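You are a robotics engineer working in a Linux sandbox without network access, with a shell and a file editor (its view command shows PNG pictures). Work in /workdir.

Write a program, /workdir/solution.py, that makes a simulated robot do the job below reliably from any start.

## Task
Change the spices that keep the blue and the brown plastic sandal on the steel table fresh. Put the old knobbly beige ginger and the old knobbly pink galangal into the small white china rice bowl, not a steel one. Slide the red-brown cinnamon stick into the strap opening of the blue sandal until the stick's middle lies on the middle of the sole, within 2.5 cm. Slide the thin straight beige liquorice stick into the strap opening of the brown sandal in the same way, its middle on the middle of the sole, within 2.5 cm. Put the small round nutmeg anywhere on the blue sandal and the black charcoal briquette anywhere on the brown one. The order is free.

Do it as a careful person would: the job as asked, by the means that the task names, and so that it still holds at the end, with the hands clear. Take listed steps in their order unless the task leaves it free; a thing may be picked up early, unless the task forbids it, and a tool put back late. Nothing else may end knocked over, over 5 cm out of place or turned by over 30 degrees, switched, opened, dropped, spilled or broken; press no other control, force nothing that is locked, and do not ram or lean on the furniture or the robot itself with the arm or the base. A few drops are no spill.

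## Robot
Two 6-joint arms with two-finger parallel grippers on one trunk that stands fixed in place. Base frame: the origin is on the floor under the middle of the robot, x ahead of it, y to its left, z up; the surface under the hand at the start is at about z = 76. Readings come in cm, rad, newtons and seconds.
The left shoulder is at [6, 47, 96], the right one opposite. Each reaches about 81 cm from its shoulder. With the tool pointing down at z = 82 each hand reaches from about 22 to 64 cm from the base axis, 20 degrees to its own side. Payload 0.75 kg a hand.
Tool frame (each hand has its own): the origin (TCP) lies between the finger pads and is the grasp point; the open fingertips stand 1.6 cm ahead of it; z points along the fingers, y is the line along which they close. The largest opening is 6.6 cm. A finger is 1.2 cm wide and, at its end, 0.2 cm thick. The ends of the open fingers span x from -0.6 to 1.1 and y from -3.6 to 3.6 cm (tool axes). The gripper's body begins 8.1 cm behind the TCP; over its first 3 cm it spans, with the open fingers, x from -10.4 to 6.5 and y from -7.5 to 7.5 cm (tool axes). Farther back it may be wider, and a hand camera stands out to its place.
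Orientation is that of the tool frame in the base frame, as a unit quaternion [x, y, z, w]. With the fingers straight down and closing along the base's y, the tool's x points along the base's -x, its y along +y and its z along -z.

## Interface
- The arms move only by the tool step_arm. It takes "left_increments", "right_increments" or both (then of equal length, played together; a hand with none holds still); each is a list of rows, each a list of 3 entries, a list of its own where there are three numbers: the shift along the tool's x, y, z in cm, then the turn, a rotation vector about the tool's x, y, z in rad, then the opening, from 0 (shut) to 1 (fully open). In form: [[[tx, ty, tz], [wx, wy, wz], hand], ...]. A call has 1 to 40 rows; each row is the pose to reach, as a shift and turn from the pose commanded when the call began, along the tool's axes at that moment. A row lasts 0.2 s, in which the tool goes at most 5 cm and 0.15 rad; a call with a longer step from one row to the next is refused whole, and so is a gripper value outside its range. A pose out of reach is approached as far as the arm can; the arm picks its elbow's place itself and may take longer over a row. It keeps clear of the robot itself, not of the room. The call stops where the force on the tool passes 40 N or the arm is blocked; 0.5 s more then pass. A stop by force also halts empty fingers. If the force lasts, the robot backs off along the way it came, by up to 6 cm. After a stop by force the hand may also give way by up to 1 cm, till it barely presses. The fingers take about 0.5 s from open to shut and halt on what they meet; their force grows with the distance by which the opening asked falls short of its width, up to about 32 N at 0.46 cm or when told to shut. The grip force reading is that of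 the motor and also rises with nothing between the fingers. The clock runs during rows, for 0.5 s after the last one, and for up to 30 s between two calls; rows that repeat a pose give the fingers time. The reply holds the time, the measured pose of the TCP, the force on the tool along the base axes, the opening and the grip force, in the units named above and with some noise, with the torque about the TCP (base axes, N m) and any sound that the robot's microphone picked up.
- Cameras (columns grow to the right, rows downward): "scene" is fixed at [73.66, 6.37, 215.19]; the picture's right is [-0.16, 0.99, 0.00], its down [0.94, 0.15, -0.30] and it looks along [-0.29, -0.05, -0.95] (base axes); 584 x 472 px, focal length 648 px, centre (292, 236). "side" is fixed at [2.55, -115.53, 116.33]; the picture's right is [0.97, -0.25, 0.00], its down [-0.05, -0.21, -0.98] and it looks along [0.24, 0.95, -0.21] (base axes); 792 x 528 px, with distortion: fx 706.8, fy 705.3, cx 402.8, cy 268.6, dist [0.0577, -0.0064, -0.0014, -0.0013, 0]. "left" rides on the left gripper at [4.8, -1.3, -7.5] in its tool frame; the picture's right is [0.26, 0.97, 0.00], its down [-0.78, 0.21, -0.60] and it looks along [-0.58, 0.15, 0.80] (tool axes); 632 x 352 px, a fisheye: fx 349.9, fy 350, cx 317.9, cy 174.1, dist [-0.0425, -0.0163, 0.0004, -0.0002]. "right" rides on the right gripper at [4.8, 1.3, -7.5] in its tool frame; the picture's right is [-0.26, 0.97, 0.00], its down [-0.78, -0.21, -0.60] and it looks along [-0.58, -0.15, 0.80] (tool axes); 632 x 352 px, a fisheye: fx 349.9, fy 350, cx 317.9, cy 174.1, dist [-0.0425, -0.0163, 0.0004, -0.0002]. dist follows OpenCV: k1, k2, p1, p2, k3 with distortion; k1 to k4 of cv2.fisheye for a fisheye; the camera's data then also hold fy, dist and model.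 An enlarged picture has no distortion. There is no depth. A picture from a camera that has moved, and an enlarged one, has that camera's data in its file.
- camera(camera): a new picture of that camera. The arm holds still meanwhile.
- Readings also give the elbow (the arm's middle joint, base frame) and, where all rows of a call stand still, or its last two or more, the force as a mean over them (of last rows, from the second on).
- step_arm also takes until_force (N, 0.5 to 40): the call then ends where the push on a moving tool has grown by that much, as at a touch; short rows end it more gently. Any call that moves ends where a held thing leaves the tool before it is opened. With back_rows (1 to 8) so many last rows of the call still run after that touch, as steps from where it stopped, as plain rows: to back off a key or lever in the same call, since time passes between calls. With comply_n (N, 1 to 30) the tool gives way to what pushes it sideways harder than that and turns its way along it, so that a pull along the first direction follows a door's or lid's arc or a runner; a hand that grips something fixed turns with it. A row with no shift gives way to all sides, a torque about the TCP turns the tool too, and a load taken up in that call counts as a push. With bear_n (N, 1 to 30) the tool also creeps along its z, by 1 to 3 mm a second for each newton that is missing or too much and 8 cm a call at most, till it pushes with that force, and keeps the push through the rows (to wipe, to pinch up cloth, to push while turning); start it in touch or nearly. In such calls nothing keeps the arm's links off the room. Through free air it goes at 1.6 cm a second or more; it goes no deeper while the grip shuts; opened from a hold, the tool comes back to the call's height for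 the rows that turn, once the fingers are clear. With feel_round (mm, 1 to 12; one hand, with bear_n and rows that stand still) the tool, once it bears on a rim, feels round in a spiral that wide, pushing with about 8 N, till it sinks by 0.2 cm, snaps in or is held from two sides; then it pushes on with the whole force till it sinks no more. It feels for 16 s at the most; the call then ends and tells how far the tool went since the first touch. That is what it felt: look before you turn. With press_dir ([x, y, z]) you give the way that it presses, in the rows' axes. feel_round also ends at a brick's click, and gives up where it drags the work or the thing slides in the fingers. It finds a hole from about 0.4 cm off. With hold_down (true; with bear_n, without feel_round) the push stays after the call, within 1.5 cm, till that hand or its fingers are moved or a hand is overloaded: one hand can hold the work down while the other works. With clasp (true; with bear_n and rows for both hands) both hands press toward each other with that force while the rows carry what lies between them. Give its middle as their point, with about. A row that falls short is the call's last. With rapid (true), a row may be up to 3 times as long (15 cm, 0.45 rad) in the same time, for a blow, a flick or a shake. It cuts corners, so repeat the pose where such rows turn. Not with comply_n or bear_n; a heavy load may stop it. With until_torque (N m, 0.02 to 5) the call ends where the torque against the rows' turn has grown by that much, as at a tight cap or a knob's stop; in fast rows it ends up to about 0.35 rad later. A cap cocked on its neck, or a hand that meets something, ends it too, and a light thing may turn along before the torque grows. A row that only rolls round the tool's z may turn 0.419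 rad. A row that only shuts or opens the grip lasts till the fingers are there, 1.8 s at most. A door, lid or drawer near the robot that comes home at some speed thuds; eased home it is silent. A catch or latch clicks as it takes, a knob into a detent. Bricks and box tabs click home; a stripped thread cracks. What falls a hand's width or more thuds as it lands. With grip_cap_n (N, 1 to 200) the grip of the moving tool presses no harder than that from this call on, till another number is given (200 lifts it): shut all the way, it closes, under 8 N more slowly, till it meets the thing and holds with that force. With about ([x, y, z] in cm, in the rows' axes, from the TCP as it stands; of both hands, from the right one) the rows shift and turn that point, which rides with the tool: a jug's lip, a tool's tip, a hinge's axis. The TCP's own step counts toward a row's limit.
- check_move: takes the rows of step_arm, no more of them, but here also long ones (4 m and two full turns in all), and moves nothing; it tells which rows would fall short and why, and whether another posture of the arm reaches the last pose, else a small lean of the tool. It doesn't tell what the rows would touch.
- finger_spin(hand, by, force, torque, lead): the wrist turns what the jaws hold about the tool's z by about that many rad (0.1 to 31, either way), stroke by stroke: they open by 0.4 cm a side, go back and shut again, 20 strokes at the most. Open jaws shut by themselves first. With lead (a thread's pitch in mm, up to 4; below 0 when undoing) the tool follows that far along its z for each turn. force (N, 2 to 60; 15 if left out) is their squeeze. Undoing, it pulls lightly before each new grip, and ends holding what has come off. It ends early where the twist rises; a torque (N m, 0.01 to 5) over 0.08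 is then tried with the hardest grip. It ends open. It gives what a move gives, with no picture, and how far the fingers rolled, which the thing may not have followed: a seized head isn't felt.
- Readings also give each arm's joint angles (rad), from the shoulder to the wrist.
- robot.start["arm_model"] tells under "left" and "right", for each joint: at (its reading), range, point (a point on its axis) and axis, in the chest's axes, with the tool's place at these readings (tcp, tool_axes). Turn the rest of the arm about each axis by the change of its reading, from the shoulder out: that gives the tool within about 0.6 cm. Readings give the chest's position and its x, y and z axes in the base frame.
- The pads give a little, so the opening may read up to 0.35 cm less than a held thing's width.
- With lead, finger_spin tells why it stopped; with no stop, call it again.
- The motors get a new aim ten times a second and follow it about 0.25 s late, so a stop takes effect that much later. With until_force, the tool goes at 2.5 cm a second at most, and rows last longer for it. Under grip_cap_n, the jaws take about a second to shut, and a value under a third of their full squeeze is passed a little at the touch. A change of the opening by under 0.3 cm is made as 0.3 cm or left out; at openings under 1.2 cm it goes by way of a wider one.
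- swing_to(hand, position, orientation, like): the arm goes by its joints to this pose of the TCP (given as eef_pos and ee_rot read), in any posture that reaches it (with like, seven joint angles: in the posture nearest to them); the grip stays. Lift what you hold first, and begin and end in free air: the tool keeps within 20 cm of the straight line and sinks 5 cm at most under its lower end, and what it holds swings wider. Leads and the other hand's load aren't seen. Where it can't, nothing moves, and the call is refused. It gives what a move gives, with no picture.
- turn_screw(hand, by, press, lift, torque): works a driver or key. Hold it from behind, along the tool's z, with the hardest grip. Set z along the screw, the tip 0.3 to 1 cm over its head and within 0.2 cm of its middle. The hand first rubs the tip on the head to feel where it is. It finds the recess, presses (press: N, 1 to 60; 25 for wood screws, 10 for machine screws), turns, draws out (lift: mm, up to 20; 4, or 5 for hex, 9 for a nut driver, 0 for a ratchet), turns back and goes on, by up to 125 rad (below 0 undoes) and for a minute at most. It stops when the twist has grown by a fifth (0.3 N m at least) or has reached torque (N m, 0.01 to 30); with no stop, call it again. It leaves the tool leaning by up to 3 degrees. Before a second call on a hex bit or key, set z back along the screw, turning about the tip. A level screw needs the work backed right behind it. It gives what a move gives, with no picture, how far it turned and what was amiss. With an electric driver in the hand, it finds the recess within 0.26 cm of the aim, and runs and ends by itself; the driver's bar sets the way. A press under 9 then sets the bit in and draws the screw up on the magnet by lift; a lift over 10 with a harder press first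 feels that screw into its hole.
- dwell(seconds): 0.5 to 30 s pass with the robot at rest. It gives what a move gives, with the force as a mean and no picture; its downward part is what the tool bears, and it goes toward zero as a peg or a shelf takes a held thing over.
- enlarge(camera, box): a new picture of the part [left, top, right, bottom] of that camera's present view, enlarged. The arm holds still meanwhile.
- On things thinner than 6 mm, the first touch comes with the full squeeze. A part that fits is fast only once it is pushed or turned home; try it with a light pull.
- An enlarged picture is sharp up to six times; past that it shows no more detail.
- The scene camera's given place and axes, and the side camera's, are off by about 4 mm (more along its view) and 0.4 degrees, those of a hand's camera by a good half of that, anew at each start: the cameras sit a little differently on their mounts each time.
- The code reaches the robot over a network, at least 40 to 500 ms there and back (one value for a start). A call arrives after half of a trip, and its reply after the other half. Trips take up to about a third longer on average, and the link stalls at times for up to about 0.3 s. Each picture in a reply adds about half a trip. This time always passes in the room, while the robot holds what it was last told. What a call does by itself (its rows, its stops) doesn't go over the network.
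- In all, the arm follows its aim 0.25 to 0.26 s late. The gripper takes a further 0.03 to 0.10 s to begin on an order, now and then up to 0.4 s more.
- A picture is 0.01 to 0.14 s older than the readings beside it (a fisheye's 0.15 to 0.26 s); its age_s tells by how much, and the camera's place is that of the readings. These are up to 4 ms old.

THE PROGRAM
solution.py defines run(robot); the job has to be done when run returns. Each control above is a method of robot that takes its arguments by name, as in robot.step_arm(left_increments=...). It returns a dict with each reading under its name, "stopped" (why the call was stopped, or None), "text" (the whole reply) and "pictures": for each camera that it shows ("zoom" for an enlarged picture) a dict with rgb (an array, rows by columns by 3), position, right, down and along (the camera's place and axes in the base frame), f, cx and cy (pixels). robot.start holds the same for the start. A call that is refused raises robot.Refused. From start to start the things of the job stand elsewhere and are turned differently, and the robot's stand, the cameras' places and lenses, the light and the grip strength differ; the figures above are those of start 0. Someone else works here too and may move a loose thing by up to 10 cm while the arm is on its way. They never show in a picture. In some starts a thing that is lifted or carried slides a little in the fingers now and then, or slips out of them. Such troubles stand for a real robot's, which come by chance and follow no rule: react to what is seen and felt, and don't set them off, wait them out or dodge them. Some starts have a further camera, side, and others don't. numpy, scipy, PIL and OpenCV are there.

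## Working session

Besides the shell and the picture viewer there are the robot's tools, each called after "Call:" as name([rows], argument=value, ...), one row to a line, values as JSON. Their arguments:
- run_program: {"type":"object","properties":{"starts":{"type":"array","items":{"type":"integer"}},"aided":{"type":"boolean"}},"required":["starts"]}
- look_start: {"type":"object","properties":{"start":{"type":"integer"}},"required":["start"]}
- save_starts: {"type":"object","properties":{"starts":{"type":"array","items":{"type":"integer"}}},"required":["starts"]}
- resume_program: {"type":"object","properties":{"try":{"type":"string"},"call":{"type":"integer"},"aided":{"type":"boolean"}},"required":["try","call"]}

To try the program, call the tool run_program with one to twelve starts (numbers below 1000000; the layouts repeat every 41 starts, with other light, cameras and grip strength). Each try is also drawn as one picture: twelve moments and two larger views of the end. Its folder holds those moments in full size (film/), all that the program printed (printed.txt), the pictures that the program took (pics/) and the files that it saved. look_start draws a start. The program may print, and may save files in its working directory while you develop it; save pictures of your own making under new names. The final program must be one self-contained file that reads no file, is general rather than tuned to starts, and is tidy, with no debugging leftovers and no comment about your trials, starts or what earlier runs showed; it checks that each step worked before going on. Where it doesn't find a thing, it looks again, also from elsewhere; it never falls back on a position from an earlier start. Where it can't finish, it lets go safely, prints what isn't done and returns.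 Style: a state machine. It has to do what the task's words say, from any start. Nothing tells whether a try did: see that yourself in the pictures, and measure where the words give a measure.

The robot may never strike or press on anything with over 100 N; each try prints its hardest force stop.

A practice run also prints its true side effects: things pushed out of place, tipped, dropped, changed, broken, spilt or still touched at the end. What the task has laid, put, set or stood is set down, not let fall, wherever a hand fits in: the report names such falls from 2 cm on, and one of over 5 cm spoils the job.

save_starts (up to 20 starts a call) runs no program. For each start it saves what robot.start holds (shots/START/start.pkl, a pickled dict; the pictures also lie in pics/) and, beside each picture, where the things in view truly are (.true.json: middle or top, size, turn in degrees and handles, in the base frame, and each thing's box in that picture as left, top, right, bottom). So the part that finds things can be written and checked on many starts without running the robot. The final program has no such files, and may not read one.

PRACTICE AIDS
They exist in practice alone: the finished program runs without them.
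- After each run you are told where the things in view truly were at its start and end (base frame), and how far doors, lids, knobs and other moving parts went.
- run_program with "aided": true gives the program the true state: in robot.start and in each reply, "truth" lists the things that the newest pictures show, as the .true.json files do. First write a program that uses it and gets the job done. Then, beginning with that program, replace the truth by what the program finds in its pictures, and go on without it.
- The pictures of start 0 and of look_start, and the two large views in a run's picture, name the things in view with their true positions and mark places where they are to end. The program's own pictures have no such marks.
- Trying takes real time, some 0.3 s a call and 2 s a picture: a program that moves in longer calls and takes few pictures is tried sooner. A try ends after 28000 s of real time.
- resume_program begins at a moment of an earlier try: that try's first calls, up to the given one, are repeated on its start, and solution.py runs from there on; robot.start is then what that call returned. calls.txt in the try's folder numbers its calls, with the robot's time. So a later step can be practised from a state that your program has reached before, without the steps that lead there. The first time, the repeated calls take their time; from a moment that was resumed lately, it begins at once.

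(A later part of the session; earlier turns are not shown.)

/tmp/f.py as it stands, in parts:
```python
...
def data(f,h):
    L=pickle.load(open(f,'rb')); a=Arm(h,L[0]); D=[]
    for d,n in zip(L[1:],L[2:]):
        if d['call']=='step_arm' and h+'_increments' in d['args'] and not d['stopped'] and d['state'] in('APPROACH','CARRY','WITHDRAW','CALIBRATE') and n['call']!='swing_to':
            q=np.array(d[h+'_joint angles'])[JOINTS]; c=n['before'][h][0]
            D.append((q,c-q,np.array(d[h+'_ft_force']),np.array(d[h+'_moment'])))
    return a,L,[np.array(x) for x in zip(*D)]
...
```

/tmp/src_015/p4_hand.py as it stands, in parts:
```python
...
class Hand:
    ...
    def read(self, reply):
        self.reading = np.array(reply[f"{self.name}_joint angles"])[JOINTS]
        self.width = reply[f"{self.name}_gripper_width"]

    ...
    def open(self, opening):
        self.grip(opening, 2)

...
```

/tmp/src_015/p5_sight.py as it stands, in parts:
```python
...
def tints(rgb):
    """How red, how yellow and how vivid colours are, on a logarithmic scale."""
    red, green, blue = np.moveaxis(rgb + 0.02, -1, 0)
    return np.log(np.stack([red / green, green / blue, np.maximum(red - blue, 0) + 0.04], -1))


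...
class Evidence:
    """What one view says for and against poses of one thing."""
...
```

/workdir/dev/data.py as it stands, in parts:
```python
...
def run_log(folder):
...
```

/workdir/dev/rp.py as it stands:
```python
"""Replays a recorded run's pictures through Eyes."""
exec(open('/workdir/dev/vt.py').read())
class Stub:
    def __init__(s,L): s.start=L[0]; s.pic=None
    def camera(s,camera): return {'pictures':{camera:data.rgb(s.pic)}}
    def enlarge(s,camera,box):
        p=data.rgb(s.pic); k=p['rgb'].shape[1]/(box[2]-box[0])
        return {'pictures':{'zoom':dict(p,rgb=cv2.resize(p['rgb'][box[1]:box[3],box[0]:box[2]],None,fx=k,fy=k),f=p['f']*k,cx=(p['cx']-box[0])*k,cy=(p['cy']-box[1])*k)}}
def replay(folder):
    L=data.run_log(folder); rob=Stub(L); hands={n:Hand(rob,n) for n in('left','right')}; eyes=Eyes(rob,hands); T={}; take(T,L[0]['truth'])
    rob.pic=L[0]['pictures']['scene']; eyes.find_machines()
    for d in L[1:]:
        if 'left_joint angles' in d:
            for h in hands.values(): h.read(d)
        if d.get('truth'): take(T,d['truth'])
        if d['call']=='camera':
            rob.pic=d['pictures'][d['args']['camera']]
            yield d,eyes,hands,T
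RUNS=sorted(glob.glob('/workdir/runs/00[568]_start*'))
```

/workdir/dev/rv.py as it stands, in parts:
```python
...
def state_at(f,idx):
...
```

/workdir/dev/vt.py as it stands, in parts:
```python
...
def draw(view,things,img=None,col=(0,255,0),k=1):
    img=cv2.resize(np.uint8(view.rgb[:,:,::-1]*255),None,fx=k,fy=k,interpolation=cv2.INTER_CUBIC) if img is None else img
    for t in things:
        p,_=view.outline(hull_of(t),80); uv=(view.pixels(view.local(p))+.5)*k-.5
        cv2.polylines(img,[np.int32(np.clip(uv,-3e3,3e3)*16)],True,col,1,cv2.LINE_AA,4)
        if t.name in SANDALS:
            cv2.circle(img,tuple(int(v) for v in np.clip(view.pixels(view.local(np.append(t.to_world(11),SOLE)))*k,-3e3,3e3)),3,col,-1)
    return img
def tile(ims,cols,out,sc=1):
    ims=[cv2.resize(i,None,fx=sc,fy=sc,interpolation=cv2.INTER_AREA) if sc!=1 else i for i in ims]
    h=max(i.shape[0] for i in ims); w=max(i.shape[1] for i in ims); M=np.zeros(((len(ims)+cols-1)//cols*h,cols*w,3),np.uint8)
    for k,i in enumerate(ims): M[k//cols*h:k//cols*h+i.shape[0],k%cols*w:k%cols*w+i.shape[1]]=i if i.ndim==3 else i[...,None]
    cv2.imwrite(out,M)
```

```bash
cd /workdir; cat src/p5_sight.py src/p6_eyes.py
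```

```text
# ------------------------------------------------------------------------------------------------
# Matching outlines to pictures
# ------------------------------------------------------------------------------------------------

def ramp(values, zero, one):
    return np.clip((values - zero) / (one - zero), 0, 1)


def tints(rgb):
    """How red, how yellow and how vivid colours are, on a logarithmic scale."""
    red, green, blue = np.moveaxis(rgb + 0.02, -1, 0)
    return np.log(np.stack([red / green, green / blue, np.maximum(red - blue, 0) + 0.04], -1))


def circle(count):
    angles = np.arange(count) * 2 * np.pi / count
    return np.column_stack([np.cos(angles), np.sin(angles), 0 * angles])


GLOBE = np.vstack([circle(12) * np.cos(a) + UP * np.sin(a) for a in (-1.1, -0.55, 0, 0.55, 1.1)] + [UP, -UP])


def globes(centres, radii):
    """Points on some spheres."""
    return (np.reshape(centres, (-1, 1, 3)) + np.reshape(radii, (-1, 1, 1)) * GLOBE).reshape(-1, 3)


def machine_hulls(parts, xy, margin=0.4):
    """The parts of a machine as sets of points, each to be taken as convex."""
    hulls = [combinations(*zip(np.subtract(low, margin), np.add(high, margin))).T for low, high in parts["boxes"]]
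    hulls += [globes([a, b], radius + margin) for a, b, radius in parts["rods"]]
    hulls += [centre + np.roll(np.vstack([circle(16) * radius + half * UP, circle(16) * radius - half * UP]), axis + 1, 1)
              for centre, axis, radius, half in parts["discs"]]
    return [hull + (*xy, TABLE) for hull in hulls]


STRAP = np.array([(along, side * across, SOLE + height * scale)
                  for along, scale in ((STRAP_FROM, 1.0), (STRAP_TO, 0.8)) for side in (-1, 1)
                  for across, height in ((4.7, 0), (4.5, 2.0), (3.3, 3.4), (1.3, STRAP_HEIGHT))])


def hull_of(thing):
    """Points of a thing that span its outline from any side; of the bowl, its rim."""
    if thing.name in SANDALS:
        points = np.vstack([[(along, side * across, z) for along, across in HALF_SOLE for side in (-1, 1)
                             for z in (TABLE, SOLE)]])
    elif thing.name == "bowl":
        points = circle(48) * 5.25 + BOWL_RIM * UP
    else:
        s = thing.shape
        if thing.name == "charcoal":
            points = np.vstack([circle(12) * 1.85 + z * UP for z in (-4.5, 4.5)])
            points = points[:, ::-1] if thing.fallen else points
        elif thing.name == "nutmeg":
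            points = GLOBE * (s.width + 0.3, s.width + 0.3, s.height) / 2
        else:
            rings = ((1, 1),) if thing.name in STICKS else ((0.5, 1), (1, 0.5))
            points = np.vstack([(circle(12)[:, ::-1] * girth + (end * along, 0, 0)) * (s.length, s.width, s.height) / 2
                                for along, girth in rings for end in (-1, 1)])
        points = points + thing.centre[2] * UP
    return points @ turn(2, thing.yaw).T + (thing.x, thing.y, 0)


class View:
    """A picture, freed of distortion, with its camera's pose and the convex things that block its sight.

    The green wheel is a blocker of its own kind: one can see between its spokes."""

    def __init__(self, picture, blockers=(), wheel=()):
        self.position = np.array(picture["position"], float)
        self.axes = np.column_stack([picture["right"], picture["down"], picture["along"]])
        self.f, self.middle = picture["f"], np.array([picture["cx"], picture["cy"]]) - 0.5
        rgb = np.asarray(picture["rgb"], np.float32) / 255
        self.valid = np.ones(rgb.shape[:2], np.float32)
        if picture.get("model") == "fisheye":
            lens = np.array([[self.f, 0, self.middle[0]], [0, picture["fy"], self.middle[1]], [0, 0, 1]])
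            size = (int(1.4 * rgb.shape[1]), int(1.4 * rgb.shape[0]))
            self.f, self.middle = 0.9 * self.f, np.array(size) / 2
            flat = np.array([[self.f, 0, self.middle[0]], [0, self.f, self.middle[1]], [0, 0, 1]])
            maps = cv2.fisheye.initUndistortRectifyMap(lens, np.array(picture["dist"], float), np.eye(3), flat, size,
                                                       cv2.CV_32FC1)
            rgb = cv2.remap(cv2.GaussianBlur(rgb, (0, 0), 0.8), *maps, cv2.INTER_LINEAR, borderMode=cv2.BORDER_REPLICATE)
            self.valid = cv2.remap(self.valid, *maps, cv2.INTER_NEAREST)
        self.rgb, self.blockers, self.wheel = cv2.GaussianBlur(rgb, (0, 0), 0.5), list(blockers), list(wheel)
        self.hue, self.saturation, self.value = cv2.split(cv2.cvtColor(self.rgb, cv2.COLOR_RGB2HSV))

    def local(self, points):
        return (points - self.position) @ self.axes

    def pixels(self, local):
        return self.middle + self.f * local[..., :2] / np.maximum(local[..., 2:], 0.3)

    def sample(self, image, points, shifts):
        """The image's values (shifts, points, channels) where these points show after each shift."""
        x, y, z = (np.add.outer(s, p) for s, p in zip(np.float32(shifts @ self.axes[:2]).T, np.float32(self.local(points)).T))
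        scale = np.float32(self.f) / np.maximum(z, 0.3)
        x, y = x * scale + np.float32(self.middle[0]), y * scale + np.float32(self.middle[1])
        return np.concatenate([cv2.remap(image, x[i:i + 30000], y[i:i + 30000], cv2.INTER_LINEAR)
                               for i in range(0, len(x), 30000)]).reshape(*x.shape, -1)

    def cover(self, hulls):
        """The pixels that these convex things fill."""
        mask = np.zeros(self.valid.shape, np.uint8)
        for hull in hulls:
            local = self.local(hull)
            front, back = local[local[:, 2] > 0.5], local[local[:, 2] <= 0.5][:, None]
            if len(front):
                cut = front + (back - front) * ((front[:, 2] - 0.5) / (front[:, 2] - back[..., 2]))[..., None]
                corners = self.pixels(np.vstack([front, cut.reshape(-1, 3)]))
                cv2.fillConvexPoly(mask, cv2.convexHull(np.round(corners).astype(np.int32)), 1)
        return mask

    def shows(self, points):
        """Whether some of these points fall within the picture."""
        local = self.local(points)
        return np.any((local[:, 2] > 1) & np.all(np.abs(self.pixels(local) - self.middle) < self.middle, 1))

    def is_behind(self, hull, points):
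        """Whether a convex thing lies wholly beyond these points."""
        ray = points.mean(0) - self.position
        ways = GLOBE[GLOBE @ ray > 0.3 * norm(ray)].T
        return np.any((hull @ ways).min(0) > (points @ ways).max(0))

    def colour(self, hue, saturation, value=(-1, 0, 1, 2)):
        """How well each pixel keeps within soft bounds, each given as (0, 1, 1, 0) corners."""
        like = 1.0
        for channel, (a, b, c, d) in zip((self.hue, self.saturation, self.value), (hue, saturation, value)):
            like = like * ramp(channel, a, b) * ramp(channel, d, c)
        return like

    def outline(self, hull, count):
        """Evenly spaced points on the outline of a convex thing, and their outward directions."""
        ray = hull.mean(0) - self.position
        ray /= norm(ray)
        depth = np.maximum((hull - self.position) @ ray, 0.3)
        flat = (hull - self.position) / depth[:, None]
        across = np.cross(ray, self.axes[:, 0])
        across /= norm(across)
        order = cv2.convexHull(np.float32(flat @ np.column_stack([np.cross(across, ray), across])), returnPoints=False)[:, 0]
        order = np.append(order, order[0])
        way = np.append(0, np.cumsum(norm(np.diff(flat[order], axis=0))))
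        marks = (np.arange(count) + 0.5) * way[-1] / count
        points = np.column_stack([np.interp(marks, way, column) for column in hull[order].T])
        normals = np.cross(np.roll(points, -1, 0) - np.roll(points, 1, 0), points - self.position)
        normals *= np.sign(((points - hull.mean(0)) * normals).sum()) / norm(normals)[:, None]
        return points, normals


ANY = (-1, 0, 360, 361)
GREEN = ((75, 90, 160, 175), (0.2, 0.32, 1, 2))
DEEP_GREEN = (GREEN[0], (0.33, 0.45, 1, 2))
BLUE = ((185, 195, 228, 240), (0.15, 0.3, 1, 2))
COOL = ((65, 75, 260, 270), (0.1, 0.2, 1, 2))
PALE = (ANY, (-1, 0, 0.36, 0.5), (0.2, 0.35, 1, 2))
GLARING = ((25, 32, 58, 64), (0.05, 0.12, 1, 2), (0.9, 0.96, 1, 2))
CHINA = (ANY, (-1, 0, 0.45, 0.6), (0.12, 0.25, 1, 2))
COLOURS = {"blue sandal": BLUE,
           "brown sandal": ((4, 11, 31, 36), (0.12, 0.24, 1, 2), (0.03, 0.08, 0.8, 0.92)),
           "ginger": ((26, 31, 47, 55), (0.15, 0.3, 1, 2), (0.1, 0.2, 1, 2)),
           "liquorice": ((26, 31, 52, 62), (0.1, 0.22, 1, 2), (0.1, 0.2, 1, 2)),
           "galangal": ((6, 13, 29, 35), (0.15, 0.3, 1, 2), (0.15, 0.3, 1, 2)),
           "cinnamon": ((2, 9, 26, 32), (0.1, 0.25, 1, 2), (0.03, 0.08, 0.85, 1.0)),
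           "nutmeg": ((14, 20, 35, 41), (0.08, 0.2, 1, 2), (0.05, 0.12, 1, 2)),
           "charcoal": (ANY, (-1, 0, 0.6, 0.7), (-1, 0, 0.55, 0.72))}


class Evidence:
    """What one view says for and against poses of one thing."""

    def __init__(self, view, thing, others, nearby=True):
        self.view, others = view, {other.name: other for other in others if other.name != thing.name}
        level = SOLE - 1 if thing.name in SANDALS else BOWL_RIM - 1 if thing.name == "bowl" else thing.centre[2]
        self.scale = view.f / max(norm(np.array([thing.x, thing.y, level]) - view.position), 8)  # pixels a cm

        def in_front(hulls):
            return [np.maximum(hull, (-np.inf, -np.inf, level)) for hull in hulls if hull[:, 2].max() > level
                    and not (nearby and thing.upright and view.is_behind(hull, hull_of(thing)))]

        sandals, bowl = [other for other in others.values() if other.name in SANDALS], others.get("bowl")
        hulls = in_front(view.blockers + [STRAP @ turn(2, s.yaw).T + (s.x, s.y, 0) for s in sandals])
        hulls += [self.halo(other) for other in others.values() if other.name in GOAL and not in_bowl(other, bowl)]
        if bowl and thing.name in GOAL and thing.name not in ROOTS:
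            hulls += in_front([np.vstack([hull_of(bowl), (bowl.x, bowl.y, TABLE)])])
        spokes = cv2.dilate(np.uint8(view.colour(*GREEN) > 0.5), np.ones((3, 3))) & view.cover(in_front(view.wheel))
        visible = view.valid * (1 - (view.cover(hulls) | spokes))
        self.brown_sole, self.brown = self.sole(others.get("brown sandal"))
        if thing.name == "bowl":
            soles = view.cover([hull_of(s) for s in sandals])
            channels = [*self.edges(), np.maximum(soles, 1 - view.colour(*CHINA))]
            visible = cv2.erode(visible, np.ones((5, 5)))
        elif thing.name in SANDALS:
            channels = [view.colour(*COLOURS[thing.name])]
        elif thing.name == "charcoal":
            channels = [view.colour(*COLOURS[thing.name]) * self.darker()]
        else:
            channels = [self.warm(thing.name, nearby)]
        self.image = cv2.merge([np.float32(visible * c) for c in [1] + channels])

    @staticmethod
    def halo(thing):
        """A thing with a margin, so that nothing of it is taken for another one."""
        spokes = hull_of(thing) - thing.centre
        return thing.centre + spokes * (1 + (0.5 if thing.name in ROOTS else 0.3) / norm(spokes))[:, None] \
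            + 0.25 * np.sign(spokes @ np.cross(UP, thing.axis))[:, None] * np.cross(UP, thing.axis)

    def ground(self, image, width, operation=cv2.MORPH_OPEN):
        """The image without its peaks (or, closed, its dips) that are narrower than so many cm."""
        shrink = min(3.0 / self.scale, 1.0)
        small = cv2.blur(cv2.resize(image, None, fx=shrink, fy=shrink, interpolation=cv2.INTER_AREA), (2, 2))
        size = int(width * self.scale * shrink) | 1
        small = cv2.morphologyEx(small, operation, cv2.getStructuringElement(cv2.MORPH_ELLIPSE, (size, size)))
        return cv2.resize(small, image.shape[::-1])

    def sole(self, sandal):
        """The pixels that the brown sandal fills, and its tints, or None where too little of it shows."""
        sole = self.view.cover([hull_of(sandal)] if sandal else []) > 0
        brown = self.view.rgb[sole & (self.view.colour(*COLOURS["brown sandal"]) > 0.5)]
        return sole, tints(np.median(brown, 0)) if len(brown) >= 50 else None

    def darker(self):
        """How clearly each pixel is darker than the table round it, or greyer than the brown sandal."""
        red, light = tints(self.view.rgb)[..., 0], np.log(self.view.value + 0.02)
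        darker = ramp(self.ground(light, 7.0, cv2.MORPH_CLOSE) - light, 0.15, 0.5) * (1 - self.view.colour(*DEEP_GREEN))
        if self.brown is None:
            return darker * ramp(red, 0.3, 0.2)
        return np.maximum(darker, self.brown_sole) * ramp(self.brown[0] - red, 0.05, 0.12)

    def warm(self, name, nearby):
        """How well each pixel has a spice's colour and is warmer than what lies round it, or more vivid than a brown sole.

        What covers the brown sole is painted over, so that no strip of that sole passes for a spice.
        In glare the red is cut off, and a light spice shows merely yellow."""
        view = self.view
        cool = cv2.dilate(np.uint8(view.colour(*COOL) > 0.5), np.ones((5, 5))) > 0
        steel = view.rgb[(view.colour(*PALE) > 0.9) & (view.value < 0.9) & (view.hue < 90)]
        steel = np.median(steel, 0) if len(steel) else np.full(3, 0.5, np.float32)
        here, around = tints(view.rgb), tints(np.where(cool[..., None], steel, view.rgb))
        least = np.full(here.shape, -np.inf, np.float32)
        if self.brown is not None:
            around[self.brown_sole & (around[..., 0] < self.brown[0] - 0.08)] = self.brown
            least[self.brown_sole] = self.brown + (0.05, 0.05, -0.3)
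        width = 2.4 if name in STICKS else 4.5
        redder, yellower, vivid = (here[..., k] - np.maximum(self.ground(around[..., k], width), least[..., k])
                                   for k in range(3))
        on_brown = ramp(self.ground(around[..., 0], width, cv2.MORPH_CLOSE), 0.16, 0.22)
        yellow = ramp(yellower, 0.08, 0.2)
        contrast = np.max([ramp(redder, 0.03, 0.09), on_brown * ramp(vivid, 0.12, 0.3), yellow * (name == "liquorice")], 0)
        glare = view.colour(*GLARING) * yellow * (nearby and name in ROOTS + ("liquorice",))
        return np.maximum(view.colour(*COLOURS[name]) * contrast, glare)

    def edges(self):
        """The edges' direction as cosine and sine of twice their angle, weaker where faint or off their crest."""
        blur = max(0.1 * self.scale, 0.5)
        light = np.log(self.view.rgb + 0.05)
        smooth = cv2.GaussianBlur(light, (0, 0), blur) - cv2.GaussianBlur(light, (0, 0), 6 * blur)
        dx, dy = (cv2.Sobel(smooth, cv2.CV_32F, *order, scale=self.scale / 8) for order in ((1, 0), (0, 1)))
        xx, yy, xy = (cv2.GaussianBlur((a * b).mean(2), (0, 0), blur) for a, b in ((dx, dx), (dy, dy), (dx, dy)))
        size = int(1.5 * self.scale) | 1
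        crest = cv2.dilate(xx + yy, cv2.getStructuringElement(cv2.MORPH_ELLIPSE, (size, size)))
        weight = 1 / ((crest + 0.001) ** 0.4 * (xx + yy + 0.001) ** 0.6)
< truncated lines 263-385 >
...1) = np.add(low[:2], inset), np.subtract(high[:2], inset)
    corners = np.array([(x0, y0, height), (x1, y0, height), (x1, y1, height), (x0, y1, height), (x0, y0, height)])
    return np.vstack([np.linspace(a, b, 12, endpoint=False) for a, b in zip(corners, corners[1:])]) + TABLE * UP


def find_wheel(view):
    """Where the press's wheel stands: its green rim and both machines' base plates must fit at once."""
    green, blue = np.float32(view.colour(*GREEN)), np.float32(view.colour(*BLUE))
    rim = np.roll(circle(48), 2, 1)
    probes = [(green, *[rim * (WHEEL_RADIUS + d) + WHEEL_HEIGHT * UP for d in (0, 2.2)])]
    for image, parts, at in ((green, PRESS, (0, 0)), (blue, SHAVER, SHAVER_FROM_WHEEL)):
        probes += [(image, *[border(*parts["boxes"][0], sign * d, 1.0) + (*at, 0) for sign in (1, -1)]) for d in (0.5, 1.2)]
    shifts = grid((40, -30), (90, 70), 0.6)
    for _ in range(2):
        score = np.mean([view.sample(image, inner, shifts).mean((1, 2)) - view.sample(image, outer, shifts).mean((1, 2))
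                         for image, inner, outer in probes], 0)
        wheel = shifts[np.argmax(score)]
        shifts = grid(wheel - 0.8, wheel + 0.8, 0.1)
    return wheel, score.max()


def landmarks(thing):
    if thing.name in SANDALS:
        return np.array([(*thing.to_world(along), SOLE) for along in (-8, 8)])
    return np.array([(thing.x, thing.y, BOWL_RIM) if thing.name == "bowl" else thing.centre])


def table_area(wheel):
    """Two corners of the part of the table on which the things may lie."""
    return wheel + (0.5 - TABLE_EDGE_FROM_WHEEL, -72), wheel + (26, 24)


def near(view, thing, others, reach=2.5, swing=0.4, pull=0.004):
    """The best match for a thing close to where it is thought to be."""
    return fit(Evidence(view, thing, others), thing, thing.xy - reach, thing.xy + reach, swing, pull=pull)[0]


def stands_still(views, thing, others):
    """Whether these views together show a thing where it was, and clearly better than a little way off."""
    shifts, total = grid((-10, -10), (10, 10), 0.4), 0.0
    side = round(len(shifts) ** 0.5)
    for view in views:
        scores, _ = Evidence(view, thing, others).scores(thing, shifts, 48, 0.4)
        total += ndimage.maximum_filter(scores.reshape(side, side), 5).ravel()
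    return total[norm(shifts) < 0.1].max() > total[norm(shifts) > 4].max() + 0.03


def is_plausible(view, thing, others):
    """Whether a small thing in this pose has a sharp outline, as shading has not, and lies inside no other one."""
    def balls(t):
        return t.centre + t.balls()[:, :3] @ turn(2, t.yaw).T, t.balls()[:, 3]

    if thing.name not in GOAL or any(other.name == "bowl" and in_bowl(thing, other) for other in others):
        return True
    centres, radii = balls(thing)
    collides = any(np.any(norm(centres[:, None] - c) < radii[:, None] + r - 0.9)
                   for c, r in (balls(other) for other in others if other.name in GOAL and other.name != thing.name))
    return not collides and Evidence(view, thing, others).crispness(thing) > 0.2


def grounded(view, match, others):
    """A match, fitted anew if the thing rests on something else there than was assumed."""
    floor = floor_under(match.thing, others)
    if match.thing.name not in GOAL or match.score < 0.1 or abs(floor - match.thing.floor) < 1:
        return match
    return near(view, replace(match.thing, floor=floor), others, 2.0)


def carried_along(thing, before, after):
    """A thing where it should lie now that the bowl or the sandal that bears it may have moved."""
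    bearer = bearer_of(thing, before.values())
    if bearer is None or bearer.name not in after:
        return thing
    x, y = after[bearer.name].to_world(*bearer.to_local(thing.xy))
    return replace(thing, x=x, y=y, yaw=thing.yaw + after[bearer.name].yaw - bearer.yaw)


def anywhere(view, name, others, low, high):
    """The best match for a thing in a part of the table."""
    matches = []
    for fallen in (False, True)[:1 + (name == "charcoal")]:
        guess = Thing(name, *(low + high) / 2, fallen=fallen)
        matches += fit(Evidence(view, guess, others, nearby=False), guess, low, high, np.pi, 3)
    matches = sorted((grounded(view, match, others) for match in matches), key=lambda m: 0.1 * m.thing.fallen - m.score)
    return next((m for m in matches if is_plausible(view, m.thing, others)), replace(matches[0], score=0.0))


class Eyes:
    """Takes the pictures, finds the things in them and ties each hand's camera to the scene camera."""

    # Things are sought in this order, and among those of one group, which look alike, the plainest first.
    GROUPS = (SANDALS[:1], SANDALS[1:], ("bowl",), STICKS + ROOTS, ("charcoal",), ("nutmeg",))
    ORDER = sum(GROUPS, ())
    DOUBT = np.append(np.radians([0.5, 0.6, 0.6, 2.5, 2.5, 2.5]), [1.0, 1.0, 0.4])  # joint offsets, shift
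    PLAIN = 0.7  # a score that no other thing reaches by chance

    def __init__(self, robot, hands):
        self.robot, self.hands = robot, hands
        self.wheel, self.machines, self.wheel_hulls = None, [], []
        self.scene_position = np.array(robot.start["pictures"]["scene"]["position"])
        self.sightings = {name: [] for name in hands}
        self.fields = {name: self.field(hand) for name, hand in hands.items()}

    def picture(self, camera):
        return self.robot.camera(camera=camera)["pictures"][camera]

    def find_machines(self):
        """Tells whether one of the cameras shows where the machines stand."""
        for camera in ("scene", "scene", "left", "right"):
            wheel, score = find_wheel(View(self.picture(camera)))
            if score > 0.15:
                *press, disc = machine_hulls(PRESS, wheel)
                rim = np.roll(circle(24), 2, 1) * WHEEL_RADIUS + (*wheel, WHEEL_HEIGHT)
                self.wheel, self.wheel_hulls = wheel, [disc]
                self.machines = press + machine_hulls(SHAVER, wheel + SHAVER_FROM_WHEEL)
                self.machines += [globes(ends, 1.1) for ends in zip(rim, np.roll(rim, 1, 0))]
                return True
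        return False

    def blockers(self, looking=None):
        return self.machines + [hull for hand in self.hands.values() for hull in
                                arm_hulls(hand.arm, hand.q, hand.width, hand.load, hand is not looking)]

    def scene(self, box=None):
        """A view from the scene camera, or an enlarged part of it, without the floor before the table."""
        picture = self.picture("scene") if box is None else self.robot.enlarge(camera="scene", box=box)["pictures"]["zoom"]
        view = View(picture, self.blockers(), self.wheel_hulls)
        view.valid *= 1 - view.cover([combinations((-60, self.wheel[0] - TABLE_EDGE_FROM_WHEEL), (-150, 150), [TABLE]).T])
        return view

    def zoom(self, view, thing):
        """An enlarged view round a thing in a view from the scene camera."""
        size = np.array(view.valid.shape[::-1])
        corner = np.clip(view.pixels(view.local(landmarks(thing).mean(0))) - size / 6, 0, size - size // 3).astype(int)
        return self.scene([*map(int, corner), *map(int, corner + size // 3)])

    def mounted(self, hand, picture):
        """The view of a picture that a hand's camera has just taken."""
        view = View(picture, wheel=self.wheel_hulls)
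        pos, rot = hand.nominal.pose(hand.reading)
        view.mount = (view.position - pos) @ rot, rot.T @ view.axes
        self.place_view(view, hand)
        return view

    def place_view(self, view, hand):
        """Puts a hand's view where that hand's corrected joint angles say it is."""
        pos, rot = hand.pose
        view.position, view.axes, view.blockers = pos + rot @ view.mount[0], rot @ view.mount[1], self.blockers(hand)

    def from_hand(self, hand):
        return self.mounted(hand, self.picture(hand.name))

    def field(self, hand):
        """A view of a hand's camera, and the part of it that is well clear of its edges and the open fingers."""
        view = self.mounted(hand, self.robot.start["pictures"][hand.name])
        free = view.valid * (1 - view.cover(arm_hulls(hand.arm, hand.q, FULL_OPENING, whole=False)))
        return view, cv2.erode(free, np.ones((41, 41)), borderValue=0)

    def would_show(self, hand, q, points, space):
        """How well a hand's camera would show each point (columns) from each set of joint angles (rows)."""
        view, field = self.fields[hand.name]
        pos, rot = hand.arm.pose(q)
        eyes = pos + apply(rot, view.mount[0])
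        local = (points - eyes[:, None]) @ rot @ view.mount[1]
        inside = ndimage.map_coordinates(field, np.moveaxis(view.pixels(local)[..., ::-1], -1, 0), order=0)
        return inside * ramp(norm(local), 60, 25) * space.sight_is_free(points, eyes[:, None])

    def would_hide(self, hand, q, points):
        """Whether an arm would hide each point (columns) from the scene camera at each set of joint angles (rows)."""
        centres, radii = hand.arm.balls(q, hand.width, hand.load)
        rays = points - self.scene_position
        offs = centres[:, radii > 1] - self.scene_position
        squares = (offs ** 2).sum(-1)[..., None] - (offs @ (rays.T / norm(rays))) ** 2
        return np.any(squares < (radii[radii > 1, None] + 2) ** 2, 1)

    def survey(self, known, held=None):
        """All things that the scene camera shows, and those known to lie where it cannot see them."""
        view, found = self.scene(), {}
        known = {name: thing for name, thing in known.items() if name != held}
        for name in filter(known.__contains__, self.ORDER):
            match = near(view, known[name], {**known, **found}.values())
            if match.is_clear and norm(match.thing.xy - known[name].xy) < 1.0:
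                found[name] = match.thing
        for group in self.GROUPS:
            sought = [name for name in group if name not in found and name != held]
            if len(sought) > 1:
                sought.sort(key=lambda name: -anywhere(view, name, found.values(), *table_area(self.wheel)).score)
            for name in sought:
                thing = self.find(view, name, name in known and carried_along(known[name], known, found), found)
                if thing:
                    found[name] = thing
        return found

    def find(self, view, name, before, others):
        """A thing in a view from the scene camera, be it near its last pose or elsewhere, or None.

        A thing that was seen before is taken to be still there as long as its place is hidden."""
        stored, others = before and before.sure and in_bowl(before, others.get("bowl")), others.values()
        close = before and near(view, before, others, swing=np.pi / 2 if name in ROOTS else 0.4)
        if stored and not close.refutes:
            return before
        hidden = stored or (before and before.sure and not close.refutes)
        close = close and self.sharpened(view, grounded(view, close, others), others)
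        match = anywhere(view, name, others, *table_area(self.wheel))
        if close and close.score + 0.15 > match.score:
            match = close
        elif hidden and match.score < self.PLAIN:
            return before
        else:
            match = self.sharpened(view, match, others)
        return match.thing if match.found else before if hidden else None

    def sharpened(self, view, match, others):
        """A match from the scene camera, fitted anew to an enlarged picture if it is in doubt."""
        if match.score < 0.1 or match.is_clear:
            return match
        return near(self.zoom(view, match.thing), match.thing, others, 1.8)

    def seek(self, view, names, things, spot):
        """Those of the named things that a hand's view plainly shows round a spot on the table."""
        low, high = table_area(self.wheel)
        low, high, found = np.maximum(low, spot - 18), np.minimum(high, spot + 18), {}
        for name in filter(names.__contains__, self.ORDER):
            others = [*things.values(), *found.values()]
            match = near(view, anywhere(view, name, others, low, high).thing, others)
            if match.is_clear and is_plausible(view, match.thing, others):
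                found[name] = match.thing
        return found

    def observe(self, hand, things, reaches=(2.0,)):
        """Looks for the things with a hand's camera and corrects the hand by where they show.

        Gives the view and the matches."""
        view, earlier = self.from_hand(hand), self.sightings[hand.name]
        for reach in reaches:
            matches, sightings = {}, []
            for name in filter(things.__contains__, self.ORDER):
                thing = things[name]
                if not view.shows(hull_of(thing)) or in_bowl(thing, things.get("bowl")):
                    continue
                seen = {n: m.thing for n, m in matches.items() if m.found}
                others = ({**things, **seen} if reach < 3 else seen).values()
                matches[name] = match = near(view, thing, others, reach, 0.2, 0.04 / reach ** 2)
                if match.is_clear and match.seen > 0.65:
                    rays = view.local(landmarks(match.thing)) @ view.mount[1].T
                    sightings += [(hand.reading, view.mount[0], ray / norm(ray), mark)
                                  for ray, mark in zip(rays, landmarks(thing))]
            self.sightings[hand.name] = earlier + sightings
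            self.adjust(hand)
            self.place_view(view, hand)
        return view, matches

    @staticmethod
    def changes(view, things, matches):
        """The things that a view or a hand's matches show to have left their places."""
        gone = []
        for name, thing in things.items():
            if not in_bowl(thing, things.get("bowl")):
                tests = [near(view, thing, things.values(), 1.5, 0.2)] + ([matches[name]] if name in matches else [])
                if any(test.refutes for test in tests) and not any(test.is_clear for test in tests):
                    gone.append(name)
        return gone

    def adjust(self, hand):
        """The small joint offsets and the shift of an arm that best explain its sightings, the nearest first."""
        if not self.sightings[hand.name]:
            return
        readings, eyes, rays, marks = map(np.array, zip(*self.sightings[hand.name]))
        weights = (1 + (norm((readings - hand.reading) * JOINT_SWEEP) / 30) ** 2) ** -0.5

        def errors(values):
            pos, rot = hand.corrected_arm(values[:6], values[6:]).pose(readings + values[:6])
            offs = marks - pos - apply(rot, eyes)
            misses = np.cross(offs, apply(rot, rays)) * (weights / (0.2 + 0.004 * norm(offs)))[:, None]
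            return np.append(misses / (1 + norm(misses)[:, None] ** 2 / 4) ** 0.25, values / self.DOUBT)

        values = least_squares(errors, np.zeros(9), x_scale=self.DOUBT).x
        hand.correct(values[:6], values[6:])
```

```bash
cd /workdir; ls runs/016_start9 runs/016_start9/pics | head -70; cat dev/rv.py; cat dev/build.sh
```

```text
runs/016_start9:
calls.txt
film
film.png
log.pkl
pics
printed.txt
solution.py
states.txt

runs/016_start9/pics:
000_left.json
000_left.png
000_right.json
000_right.png
000_scene.json
000_scene.png
000_side.json
000_side.png
001_scene.json
001_scene.png
007_scene.json
007_scene.png
008_scene.json
008_scene.png
009_zoom.json
009_zoom.png
012_left.json
012_left.png
014_left.json
014_left.png
019_right.json
019_right.png
022_right.json
022_right.png
026_scene.json
026_scene.png
027_zoom.json
027_zoom.png
030_right.json
030_right.png
031_scene.json
031_scene.png
035_scene.json
035_scene.png
036_zoom.json
036_zoom.png
039_right.json
039_right.png
040_scene.json
040_scene.png
044_scene.json
044_scene.png
045_zoom.json
045_zoom.png
048_right.json
048_right.png
049_scene.json
049_scene.png
053_scene.json
053_scene.png
054_zoom.json
054_zoom.png
057_left.json
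057_left.png
058_scene.json
058_scene.png
062_scene.json
062_scene.png
063_zoom.json
"""Re-views a logged picture with the logged belief: rv.py folder:index[:name] ..."""
exec(open('/workdir/dev/rp.py').read())
def state_at(f,idx):
    L=data.run_log(f); rob=Stub(L); hands={n:Hand(rob,n) for n in('left','right')}; eyes=Eyes.__new__(Eyes)
    rob.start=dict(L[0],pictures={c:data.rgb(p) for c,p in L[0]['pictures'].items()}); eyes.__init__(rob,hands)
    rob.pic=[d for d in L if d['call']=='camera'][1]['pictures']['scene']; eyes.find_machines(); T={}
    for d in L[:idx+1]:
        if 'left_joint angles' in d:
            for h in hands.values(): h.read(d)
        if d.get('truth'): take(T,d['truth'])
    nx=L[min(idx+1,len(L)-1)]
    for n,h in hands.items(): h.correct(nx['offsets'][n][:6],nx['offsets'][n][6:]); h.load=d.get('loads',{}).get(n)
    K={n:Thing(**t) for n,t in d['things'].items()}; c=d['args']['camera']; rob.pic=d['pictures'][c]
    return d,eyes,hands,K,T,(eyes.scene() if c=='scene' else eyes.from_hand(hands[c]))
if __name__=='__main__':
  ims=[]
  for a in sys.argv[1:]:
    f,idx,*n=a.split(':'); d,eyes,hands,K,T,v=state_at('/workdir/runs/'+f,int(idx)); n=n[0] if n else d['name']
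    n=[m for m in Eyes.ORDER if m.startswith(n)][0]
    if d['state'] in('CHECK_GOAL','RELOCATE'): K.pop(d['name'])
    m=near(v,K[n],K.values(),2.0); e=Evidence(v,K[n],K.values())
    img=draw(v,[m.thing],draw(v,K.values(),col=(0,0,255))); cv2.putText(img,a+' q%.2f s%.2f'%(m.quality,m.seen),(5,20),0,.7,(0,0,255),2)
    E=e.image; ch=np.hypot(E[...,1],E[...,2]) if n=='bowl' else E[...,1]
    ims+=[img,np.uint8(np.clip(np.dstack([E[...,0]*100,ch*255,ch*255*(1-(E[...,3] if n=='bowl' else 0))]),0,255))]
    print(a,d['state'],{k[:3]:'%.1f/%.1f'%(x.quality,x.seen) for k in K for x in [near(v,K[k],K.values(),1.5,.2)] if x.seen>.2})
  tile(ims,4,'/workdir/view/a.png',.45)
#!/bin/bash
# build.sh truth|dev|final
cd /workdir
case $1 in
 truth) cat src/p[1-4]*.py dev/truth_eyes.py src/p7*.py dev/shim.py > solution.py;;
 dev) cat src/p[1-7]*.py dev/shim.py > solution.py;;
 final) cat src/p[1-7]*.py > solution.py;;
esac
python3 -c "import ast;ast.parse(open('solution.py').read())" && wc -l solution.py
```

```bash
cd /workdir; python3 dev/rv.py 016_start9:23:brown 016_start9:44:brown 016_start9:65:brown 016_start9:85:gal
```

```text
016_start9:23:brown AIM {'gal': '0.8/0.9', 'cha': '0.6/0.6'}
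016_start9:44:brown AIM {'gal': '0.6/0.9', 'cha': '0.3/0.3'}
016_start9:65:brown AIM {'bow': '0.8/0.4', 'gal': '0.9/0.8', 'cha': '0.7/0.9', 'bro': '1.0/0.3'}
016_start9:85:gal AIM {'blu': '0.7/0.4', 'bro': '0.8/0.3', 'gal': '0.7/0.8'}
```

View /workdir/view/a.png

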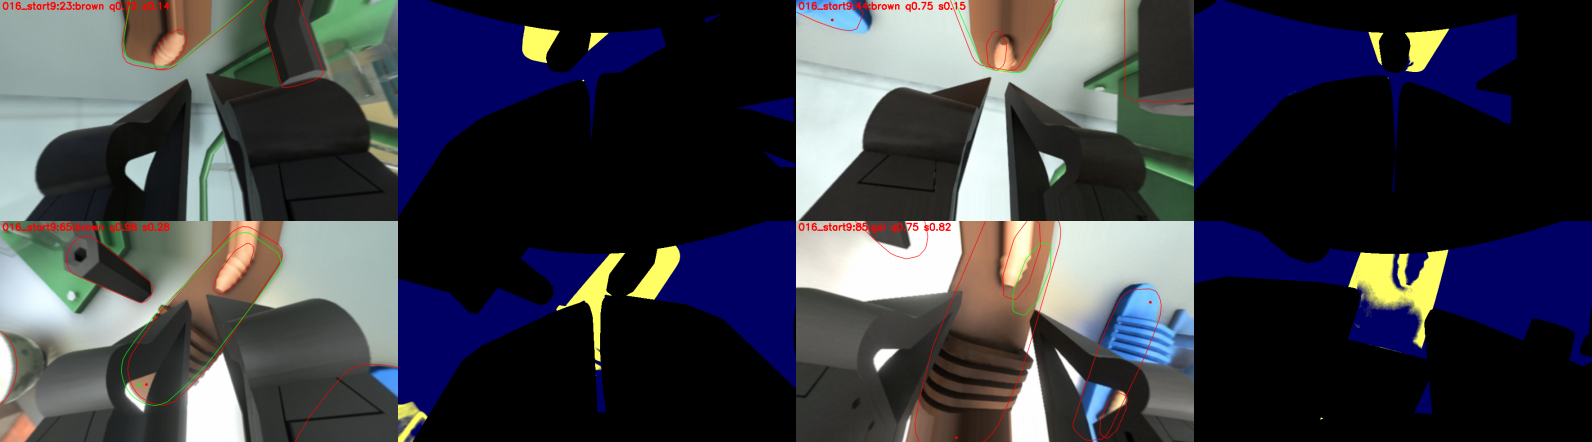

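```bash
cd /workdir; sed -n 262,365p src/p5_sight.py; sed -n 1,22p src/p6_eyes.py
```

```text
        weight = 1 / ((crest + 0.001) ** 0.4 * (xx + yy + 0.001) ** 0.6)
        return (xx - yy) * weight, 2 * xy * weight

    def along_edge(self, points, normals, shifts):
        """How well edges run along an outline, and the share of it that is in sight."""
        view = self.view
        out = view.pixels(view.local(points + 0.1 * normals)) - view.pixels(view.local(points))
        angle = 2 * np.arctan2(out[:, 1], out[:, 0])
        seen, cosine, sine, _ = np.moveaxis(view.sample(self.image, points, shifts), -1, 0)
        return (cosine * np.cos(angle) + sine * np.sin(angle)).mean(1), seen.mean(1)

    def crispness(self, thing):
        """How sharply the colour changes across most of an outline; the brown sole's own edge does not count."""
        points, normals = self.view.outline(hull_of(thing), 48)
        sole = cv2.erode(np.uint8(self.brown_sole), np.ones((int(1.2 * self.scale) | 1,) * 2))
        inner, outer, (seen, on_sole) = (
            self.view.sample(image, points + reach * normals, np.zeros((1, 2)))[0].T for image, reach in
            ((self.view.rgb, -0.4), (self.view.rgb, 0.6), (cv2.merge([self.image[..., 0], np.float32(sole)]), 0.6)))
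        middle = self.view.sample(np.float32(self.brown_sole), thing.centre[None], np.zeros((1, 2))).item()
        steps = np.abs(np.log((inner + 0.02) / (outer + 0.02))).max(0)[(seen > 0.9) & (on_sole >= middle)]
        return np.median(steps) if len(steps) > 4 else 0.0

    def scores(self, thing, shifts, count, slack):
        """For each shift of the thing: the share of its outline that the view bears out, and the share in sight.

        The outline is tested at `count` points and may be off by `slack` cm."""
        view = self.view
        points, normals = view.outline(hull_of(thing), count)
        if thing.name == "bowl":
            rim, seen = self.along_edge(points, normals, shifts)
            foot = circle(24) * BOWL_WALL[1, 0] + (thing.x, thing.y, TABLE + BOWL_WALL[1, 1])
            bottom, _ = self.along_edge(*view.outline(foot, count // 2), shifts)
            coloured = view.sample(self.image, points - normals, shifts)[..., 3].mean(1)
            return (rim + 0.2 * bottom - coloured - 0.1 * seen) / 0.85, seen
        band = max(0.9 if thing.name in SANDALS else 0.6, 1.8 * slack)
        depth = band if thing.name in SANDALS else min(band, 0.4 * thing.shape.width)
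        inner, outer = (sum(k / 6 * view.sample(self.image, points + k / 3 * reach * normals, shifts)
                            for k in (1, 2, 3)) for reach in (-depth, band))
        seen, like = np.moveaxis(inner * (0.3 + 0.7 * outer[..., :1]), -1, 0)  # an edge needs both its sides
        return (1.5 * like - 0.5 * seen - outer[..., 1]).mean(1), seen.mean(1)


@dataclass
class Match:
    """A pose found for a thing, the share of its outline that is borne out and the share that is in sight."""
    thing: Thing
    score: float
    seen: float

    @property
    def quality(self):
        return self.score / max(self.seen, 0.2)

    @property
    def found(self):
        return self.quality > 0.5 and self.score > 0.22

    @property
    def is_clear(self):
        return self.quality > 0.62 and self.score > 0.35

    @property
    def refutes(self):
        """Whether enough of the spot is in sight to say that the thing is not there."""
        return self.seen > 0.35 and self.quality < 0.25


def grid(low, high, step):
    x, y = np.meshgrid(*[(a + b) / 2 + step * np.arange(-int((b - a) / 2 / step), int((b - a) / 2 / step) + 1)
                         for a, b in zip(low, high)])
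    return np.column_stack([x.ravel(), y.ravel()])


def fit(evidence, thing, low, high, swing, peaks=1, pull=0.0):
    """The best poses of a thing within a box on the table and within `swing` of its heading.

    Each square cm away from where the thing is thought to be costs `pull`."""
    is_sandal = thing.name in SANDALS
    is_round = thing.name in ("bowl", "nutmeg") or thing.upright
    step = 1.2 if is_sandal else 0.4 if thing.name in STICKS + ("bowl",) else 0.6
    yaw_step = np.radians(12 if thing.name in ROOTS else 8)
    swing = 0 if is_round else min(swing, np.pi if is_sandal else np.pi / 2)

    def best(start, shifts, yaws, count, slack, keep=1):
        parts = np.array([evidence.scores(replace(start, yaw=yaw), shifts, count, slack) for yaw in yaws])
        merit = parts[:, 0] - pull * norm(start.xy + shifts - thing.xy) ** 2
        merit -= 0.02 * (wrap(yaws - thing.yaw)[:, None] / max(swing, 0.1)) ** 2
        found = []
        for _ in range(keep):
            k, i = np.unravel_index(np.argmax(merit), merit.shape)
            x, y = start.xy + shifts[i]
            found.append(Match(replace(start, x=x, y=y, yaw=wrap(yaws[k]), sure=True), *parts[k, :, i]))
            merit[np.ix_(np.abs(wrap(yaws - yaws[k])) < 2, norm(shifts - shifts[i]) < 3)] = -np.inf
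        return found

    turns = np.arange(-int(swing / yaw_step), int(swing / yaw_step) + 1)
    matches = best(thing, grid(low, high, step) - thing.xy, thing.yaw + yaw_step * turns, 16, 0.7 * step, peaks)
    for index in range(peaks):
        for share in (0.5, 0.25, 0.1):
            start = matches[index].thing
            turns = np.arange(-2, 3) * (swing > 0) * share * yaw_step
            matches[index], = best(start, grid((-3, -3), (3, 3), 1) * share * step, start.yaw + np.unique(turns), 64,
                                   (0.15 + 0.5 * share) * step)
    return sorted(matches, key=lambda m: -m.score)


# ------------------------------------------------------------------------------------------------
# Finding things
# ------------------------------------------------------------------------------------------------

def arm_hulls(arm, q, opening, load=None, whole=True):
    """The fingers and their load, or the whole arm, as convex sets of points."""
    pos, rot, elbow, wrist = arm.frames(q)
    parts = [np.column_stack([(arm.FINGER[:, :3] + (0, opening / 2, 0)) * (1, side, 1), arm.FINGER[:, 3]])
             for side in (-1, 1)]
    parts += [] if load is None else [load + (0, 0, 0, 0.5)]
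    parts += [arm.body[:14], arm.body[13:15], arm.body[15:]] if whole else []
    hulls = [globes(pos + apply(rot, part[:, :3]), part[:, 3] + (1.2 if whole else 0.2)) for part in parts]
    return hulls + ([globes([wrist, elbow], 5.0), globes([elbow, arm.shoulder], 5.5)] if whole else [])


def border(low, high, inset, height):
    """Points along the edge of a level rectangle."""
    (x0, y0), (x1, y1) = np.add(low[:2], inset), np.subtract(high[:2], inset)
    corners = np.array([(x0, y0, height), (x1, y0, height), (x1, y1, height), (x0, y1, height), (x0, y0, height)])
    return np.vstack([np.linspace(a, b, 12, endpoint=False) for a, b in zip(corners, corners[1:])]) + TABLE * UP
```

```bash
cd /workdir; cat dev/rp.py; cat > /tmp/v85.py <<'E'
import sys
sys.argv=['x']
src=open('/workdir/dev/rv.py').read().split("if __name__")[0]
exec(src)
d,eyes,hands,K,T,v=state_at('/workdir/runs/016_start9',85)
print(K['galangal'],T.get('galangal')); print(K['brown sandal'],T['brown sandal'])
e=Evidence(v,K['galangal'],K.values())
print('brown',e.brown,'scale',e.scale)
t=tints(v.rgb)
img=draw(v,K.values(),col=(0,0,255)); img=draw(v,[T['galangal'],T['brown sandal']],img,col=(255,0,0))
ims=[img]+[cv2.applyColorMap(np.uint8(np.clip((t[...,k]-lo)/(hi-lo),0,1)*255),cv2.COLORMAP_JET) for k,(lo,hi) in enumerate(((0,.6),(0,.6),(-3,-.5)))]
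ims=[i[:300,250:700] for i in ims]
tile(ims,2,'/workdir/view/a.png',1.5)
for p in ((470,100),(500,100),(530,60),(500,180),(450,200),(480,250)): print(p,v.rgb[p[1],p[0]].round(2),t[p[1],p[0]].round(2))
L=data.run_log('/workdir/runs/016_start9')
for i in (86,92,93): print(i,L[i]['things']['galangal'],L[i]['offsets']['left'].round(3))
print(L[84]['offsets']['left'].round(3))
E
python3 /tmp/v85.py
```

```text
"""Replays a recorded run's pictures through Eyes."""
exec(open('/workdir/dev/vt.py').read())
class Stub:
    def __init__(s,L): s.start=L[0]; s.pic=None
    def camera(s,camera): return {'pictures':{camera:data.rgb(s.pic)}}
    def enlarge(s,camera,box):
        p=data.rgb(s.pic); k=p['rgb'].shape[1]/(box[2]-box[0])
        return {'pictures':{'zoom':dict(p,rgb=cv2.resize(p['rgb'][box[1]:box[3],box[0]:box[2]],None,fx=k,fy=k),f=p['f']*k,cx=(p['cx']-box[0])*k,cy=(p['cy']-box[1])*k)}}
def replay(folder):
    L=data.run_log(folder); rob=Stub(L); hands={n:Hand(rob,n) for n in('left','right')}; eyes=Eyes(rob,hands); T={}; take(T,L[0]['truth'])
    rob.pic=L[0]['pictures']['scene']; eyes.find_machines()
    for d in L[1:]:
        if 'left_joint angles' in d:
            for h in hands.values(): h.read(d)
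        if d.get('truth'): take(T,d['truth'])
        if d['call']=='camera':
            rob.pic=d['pictures'][d['args']['camera']]
            yield d,eyes,hands,T
RUNS=sorted(glob.glob('/workdir/runs/00[568]_start*'))
Thing(name='galangal', x=np.float64(56.968237687800645), y=np.float64(2.8118762533698773), yaw=np.float64(0.1745329251994332), floor=77.8, fallen=False, sure=True) Thing(name='galangal', x=57.3, y=3.0, yaw=np.float64(0.15707963267948966), floor=77.8, fallen=False, sure=True)
Thing(name='brown sandal', x=np.float64(50.232083506988964), y=np.float64(1.70104701110811), yaw=np.float64(-3.008947630438224), floor=76.0, fallen=False, sure=True) Thing(name='brown sandal', x=50.2, y=1.5, yaw=np.float64(-2.9845130209103035), floor=76.0, fallen=False, sure=True)
brown [ 0.28  0.2  -1.67] scale 23.41821923860874
(470, 100) [1.  0.8 0.6] [ 0.22  0.27 -0.83]
(500, 100) [1.   0.94 0.74] [ 0.06  0.23 -1.22]
(530, 60) [0.72 0.5  0.37] [ 0.36  0.29 -0.92]
(500, 180) [0.61 0.43 0.33] [ 0.33  0.26 -1.15]
(450, 200) [0.52 0.38 0.31] [ 0.29  0.22 -1.37]
(480, 250) [0.34 0.25 0.2 ] [ 0.26  0.2  -1.76]
86 {'name': 'galangal', 'x': np.float64(56.218237687800645), 'y': np.float64(1.161876253369878), 'yaw': np.float64(0.10122909661567148), 'floor': 77.8, 'fallen': False, 'sure': True} [-0.01 -0.   -0.01  0.03  0.03 -0.02  0.46  0.82  0.03]
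92 {'name': 'galangal', 'x': np.float64(56.218237687800645), 'y': np.float64(1.161876253369878), 'yaw': np.float64(0.10122909661567148), 'floor': 77.8, 'fallen': False, 'sure': True} [-0.01 -0.   -0.01  0.03  0.03 -0.02  0.46  0.82  0.03]
93 {'name': 'galangal', 'x': np.float64(56.218237687800645), 'y': np.float64(1.161876253369878), 'yaw': np.float64(0.10122909661567148), 'floor': 77.8, 'fallen': False, 'sure': True} [-0.01 -0.   -0.01  0.03  0.03 -0.02  0.46  0.82  0.03]
[-0.01 -0.   -0.    0.01  0.03 -0.01 -0.01  0.56  0.05]
```

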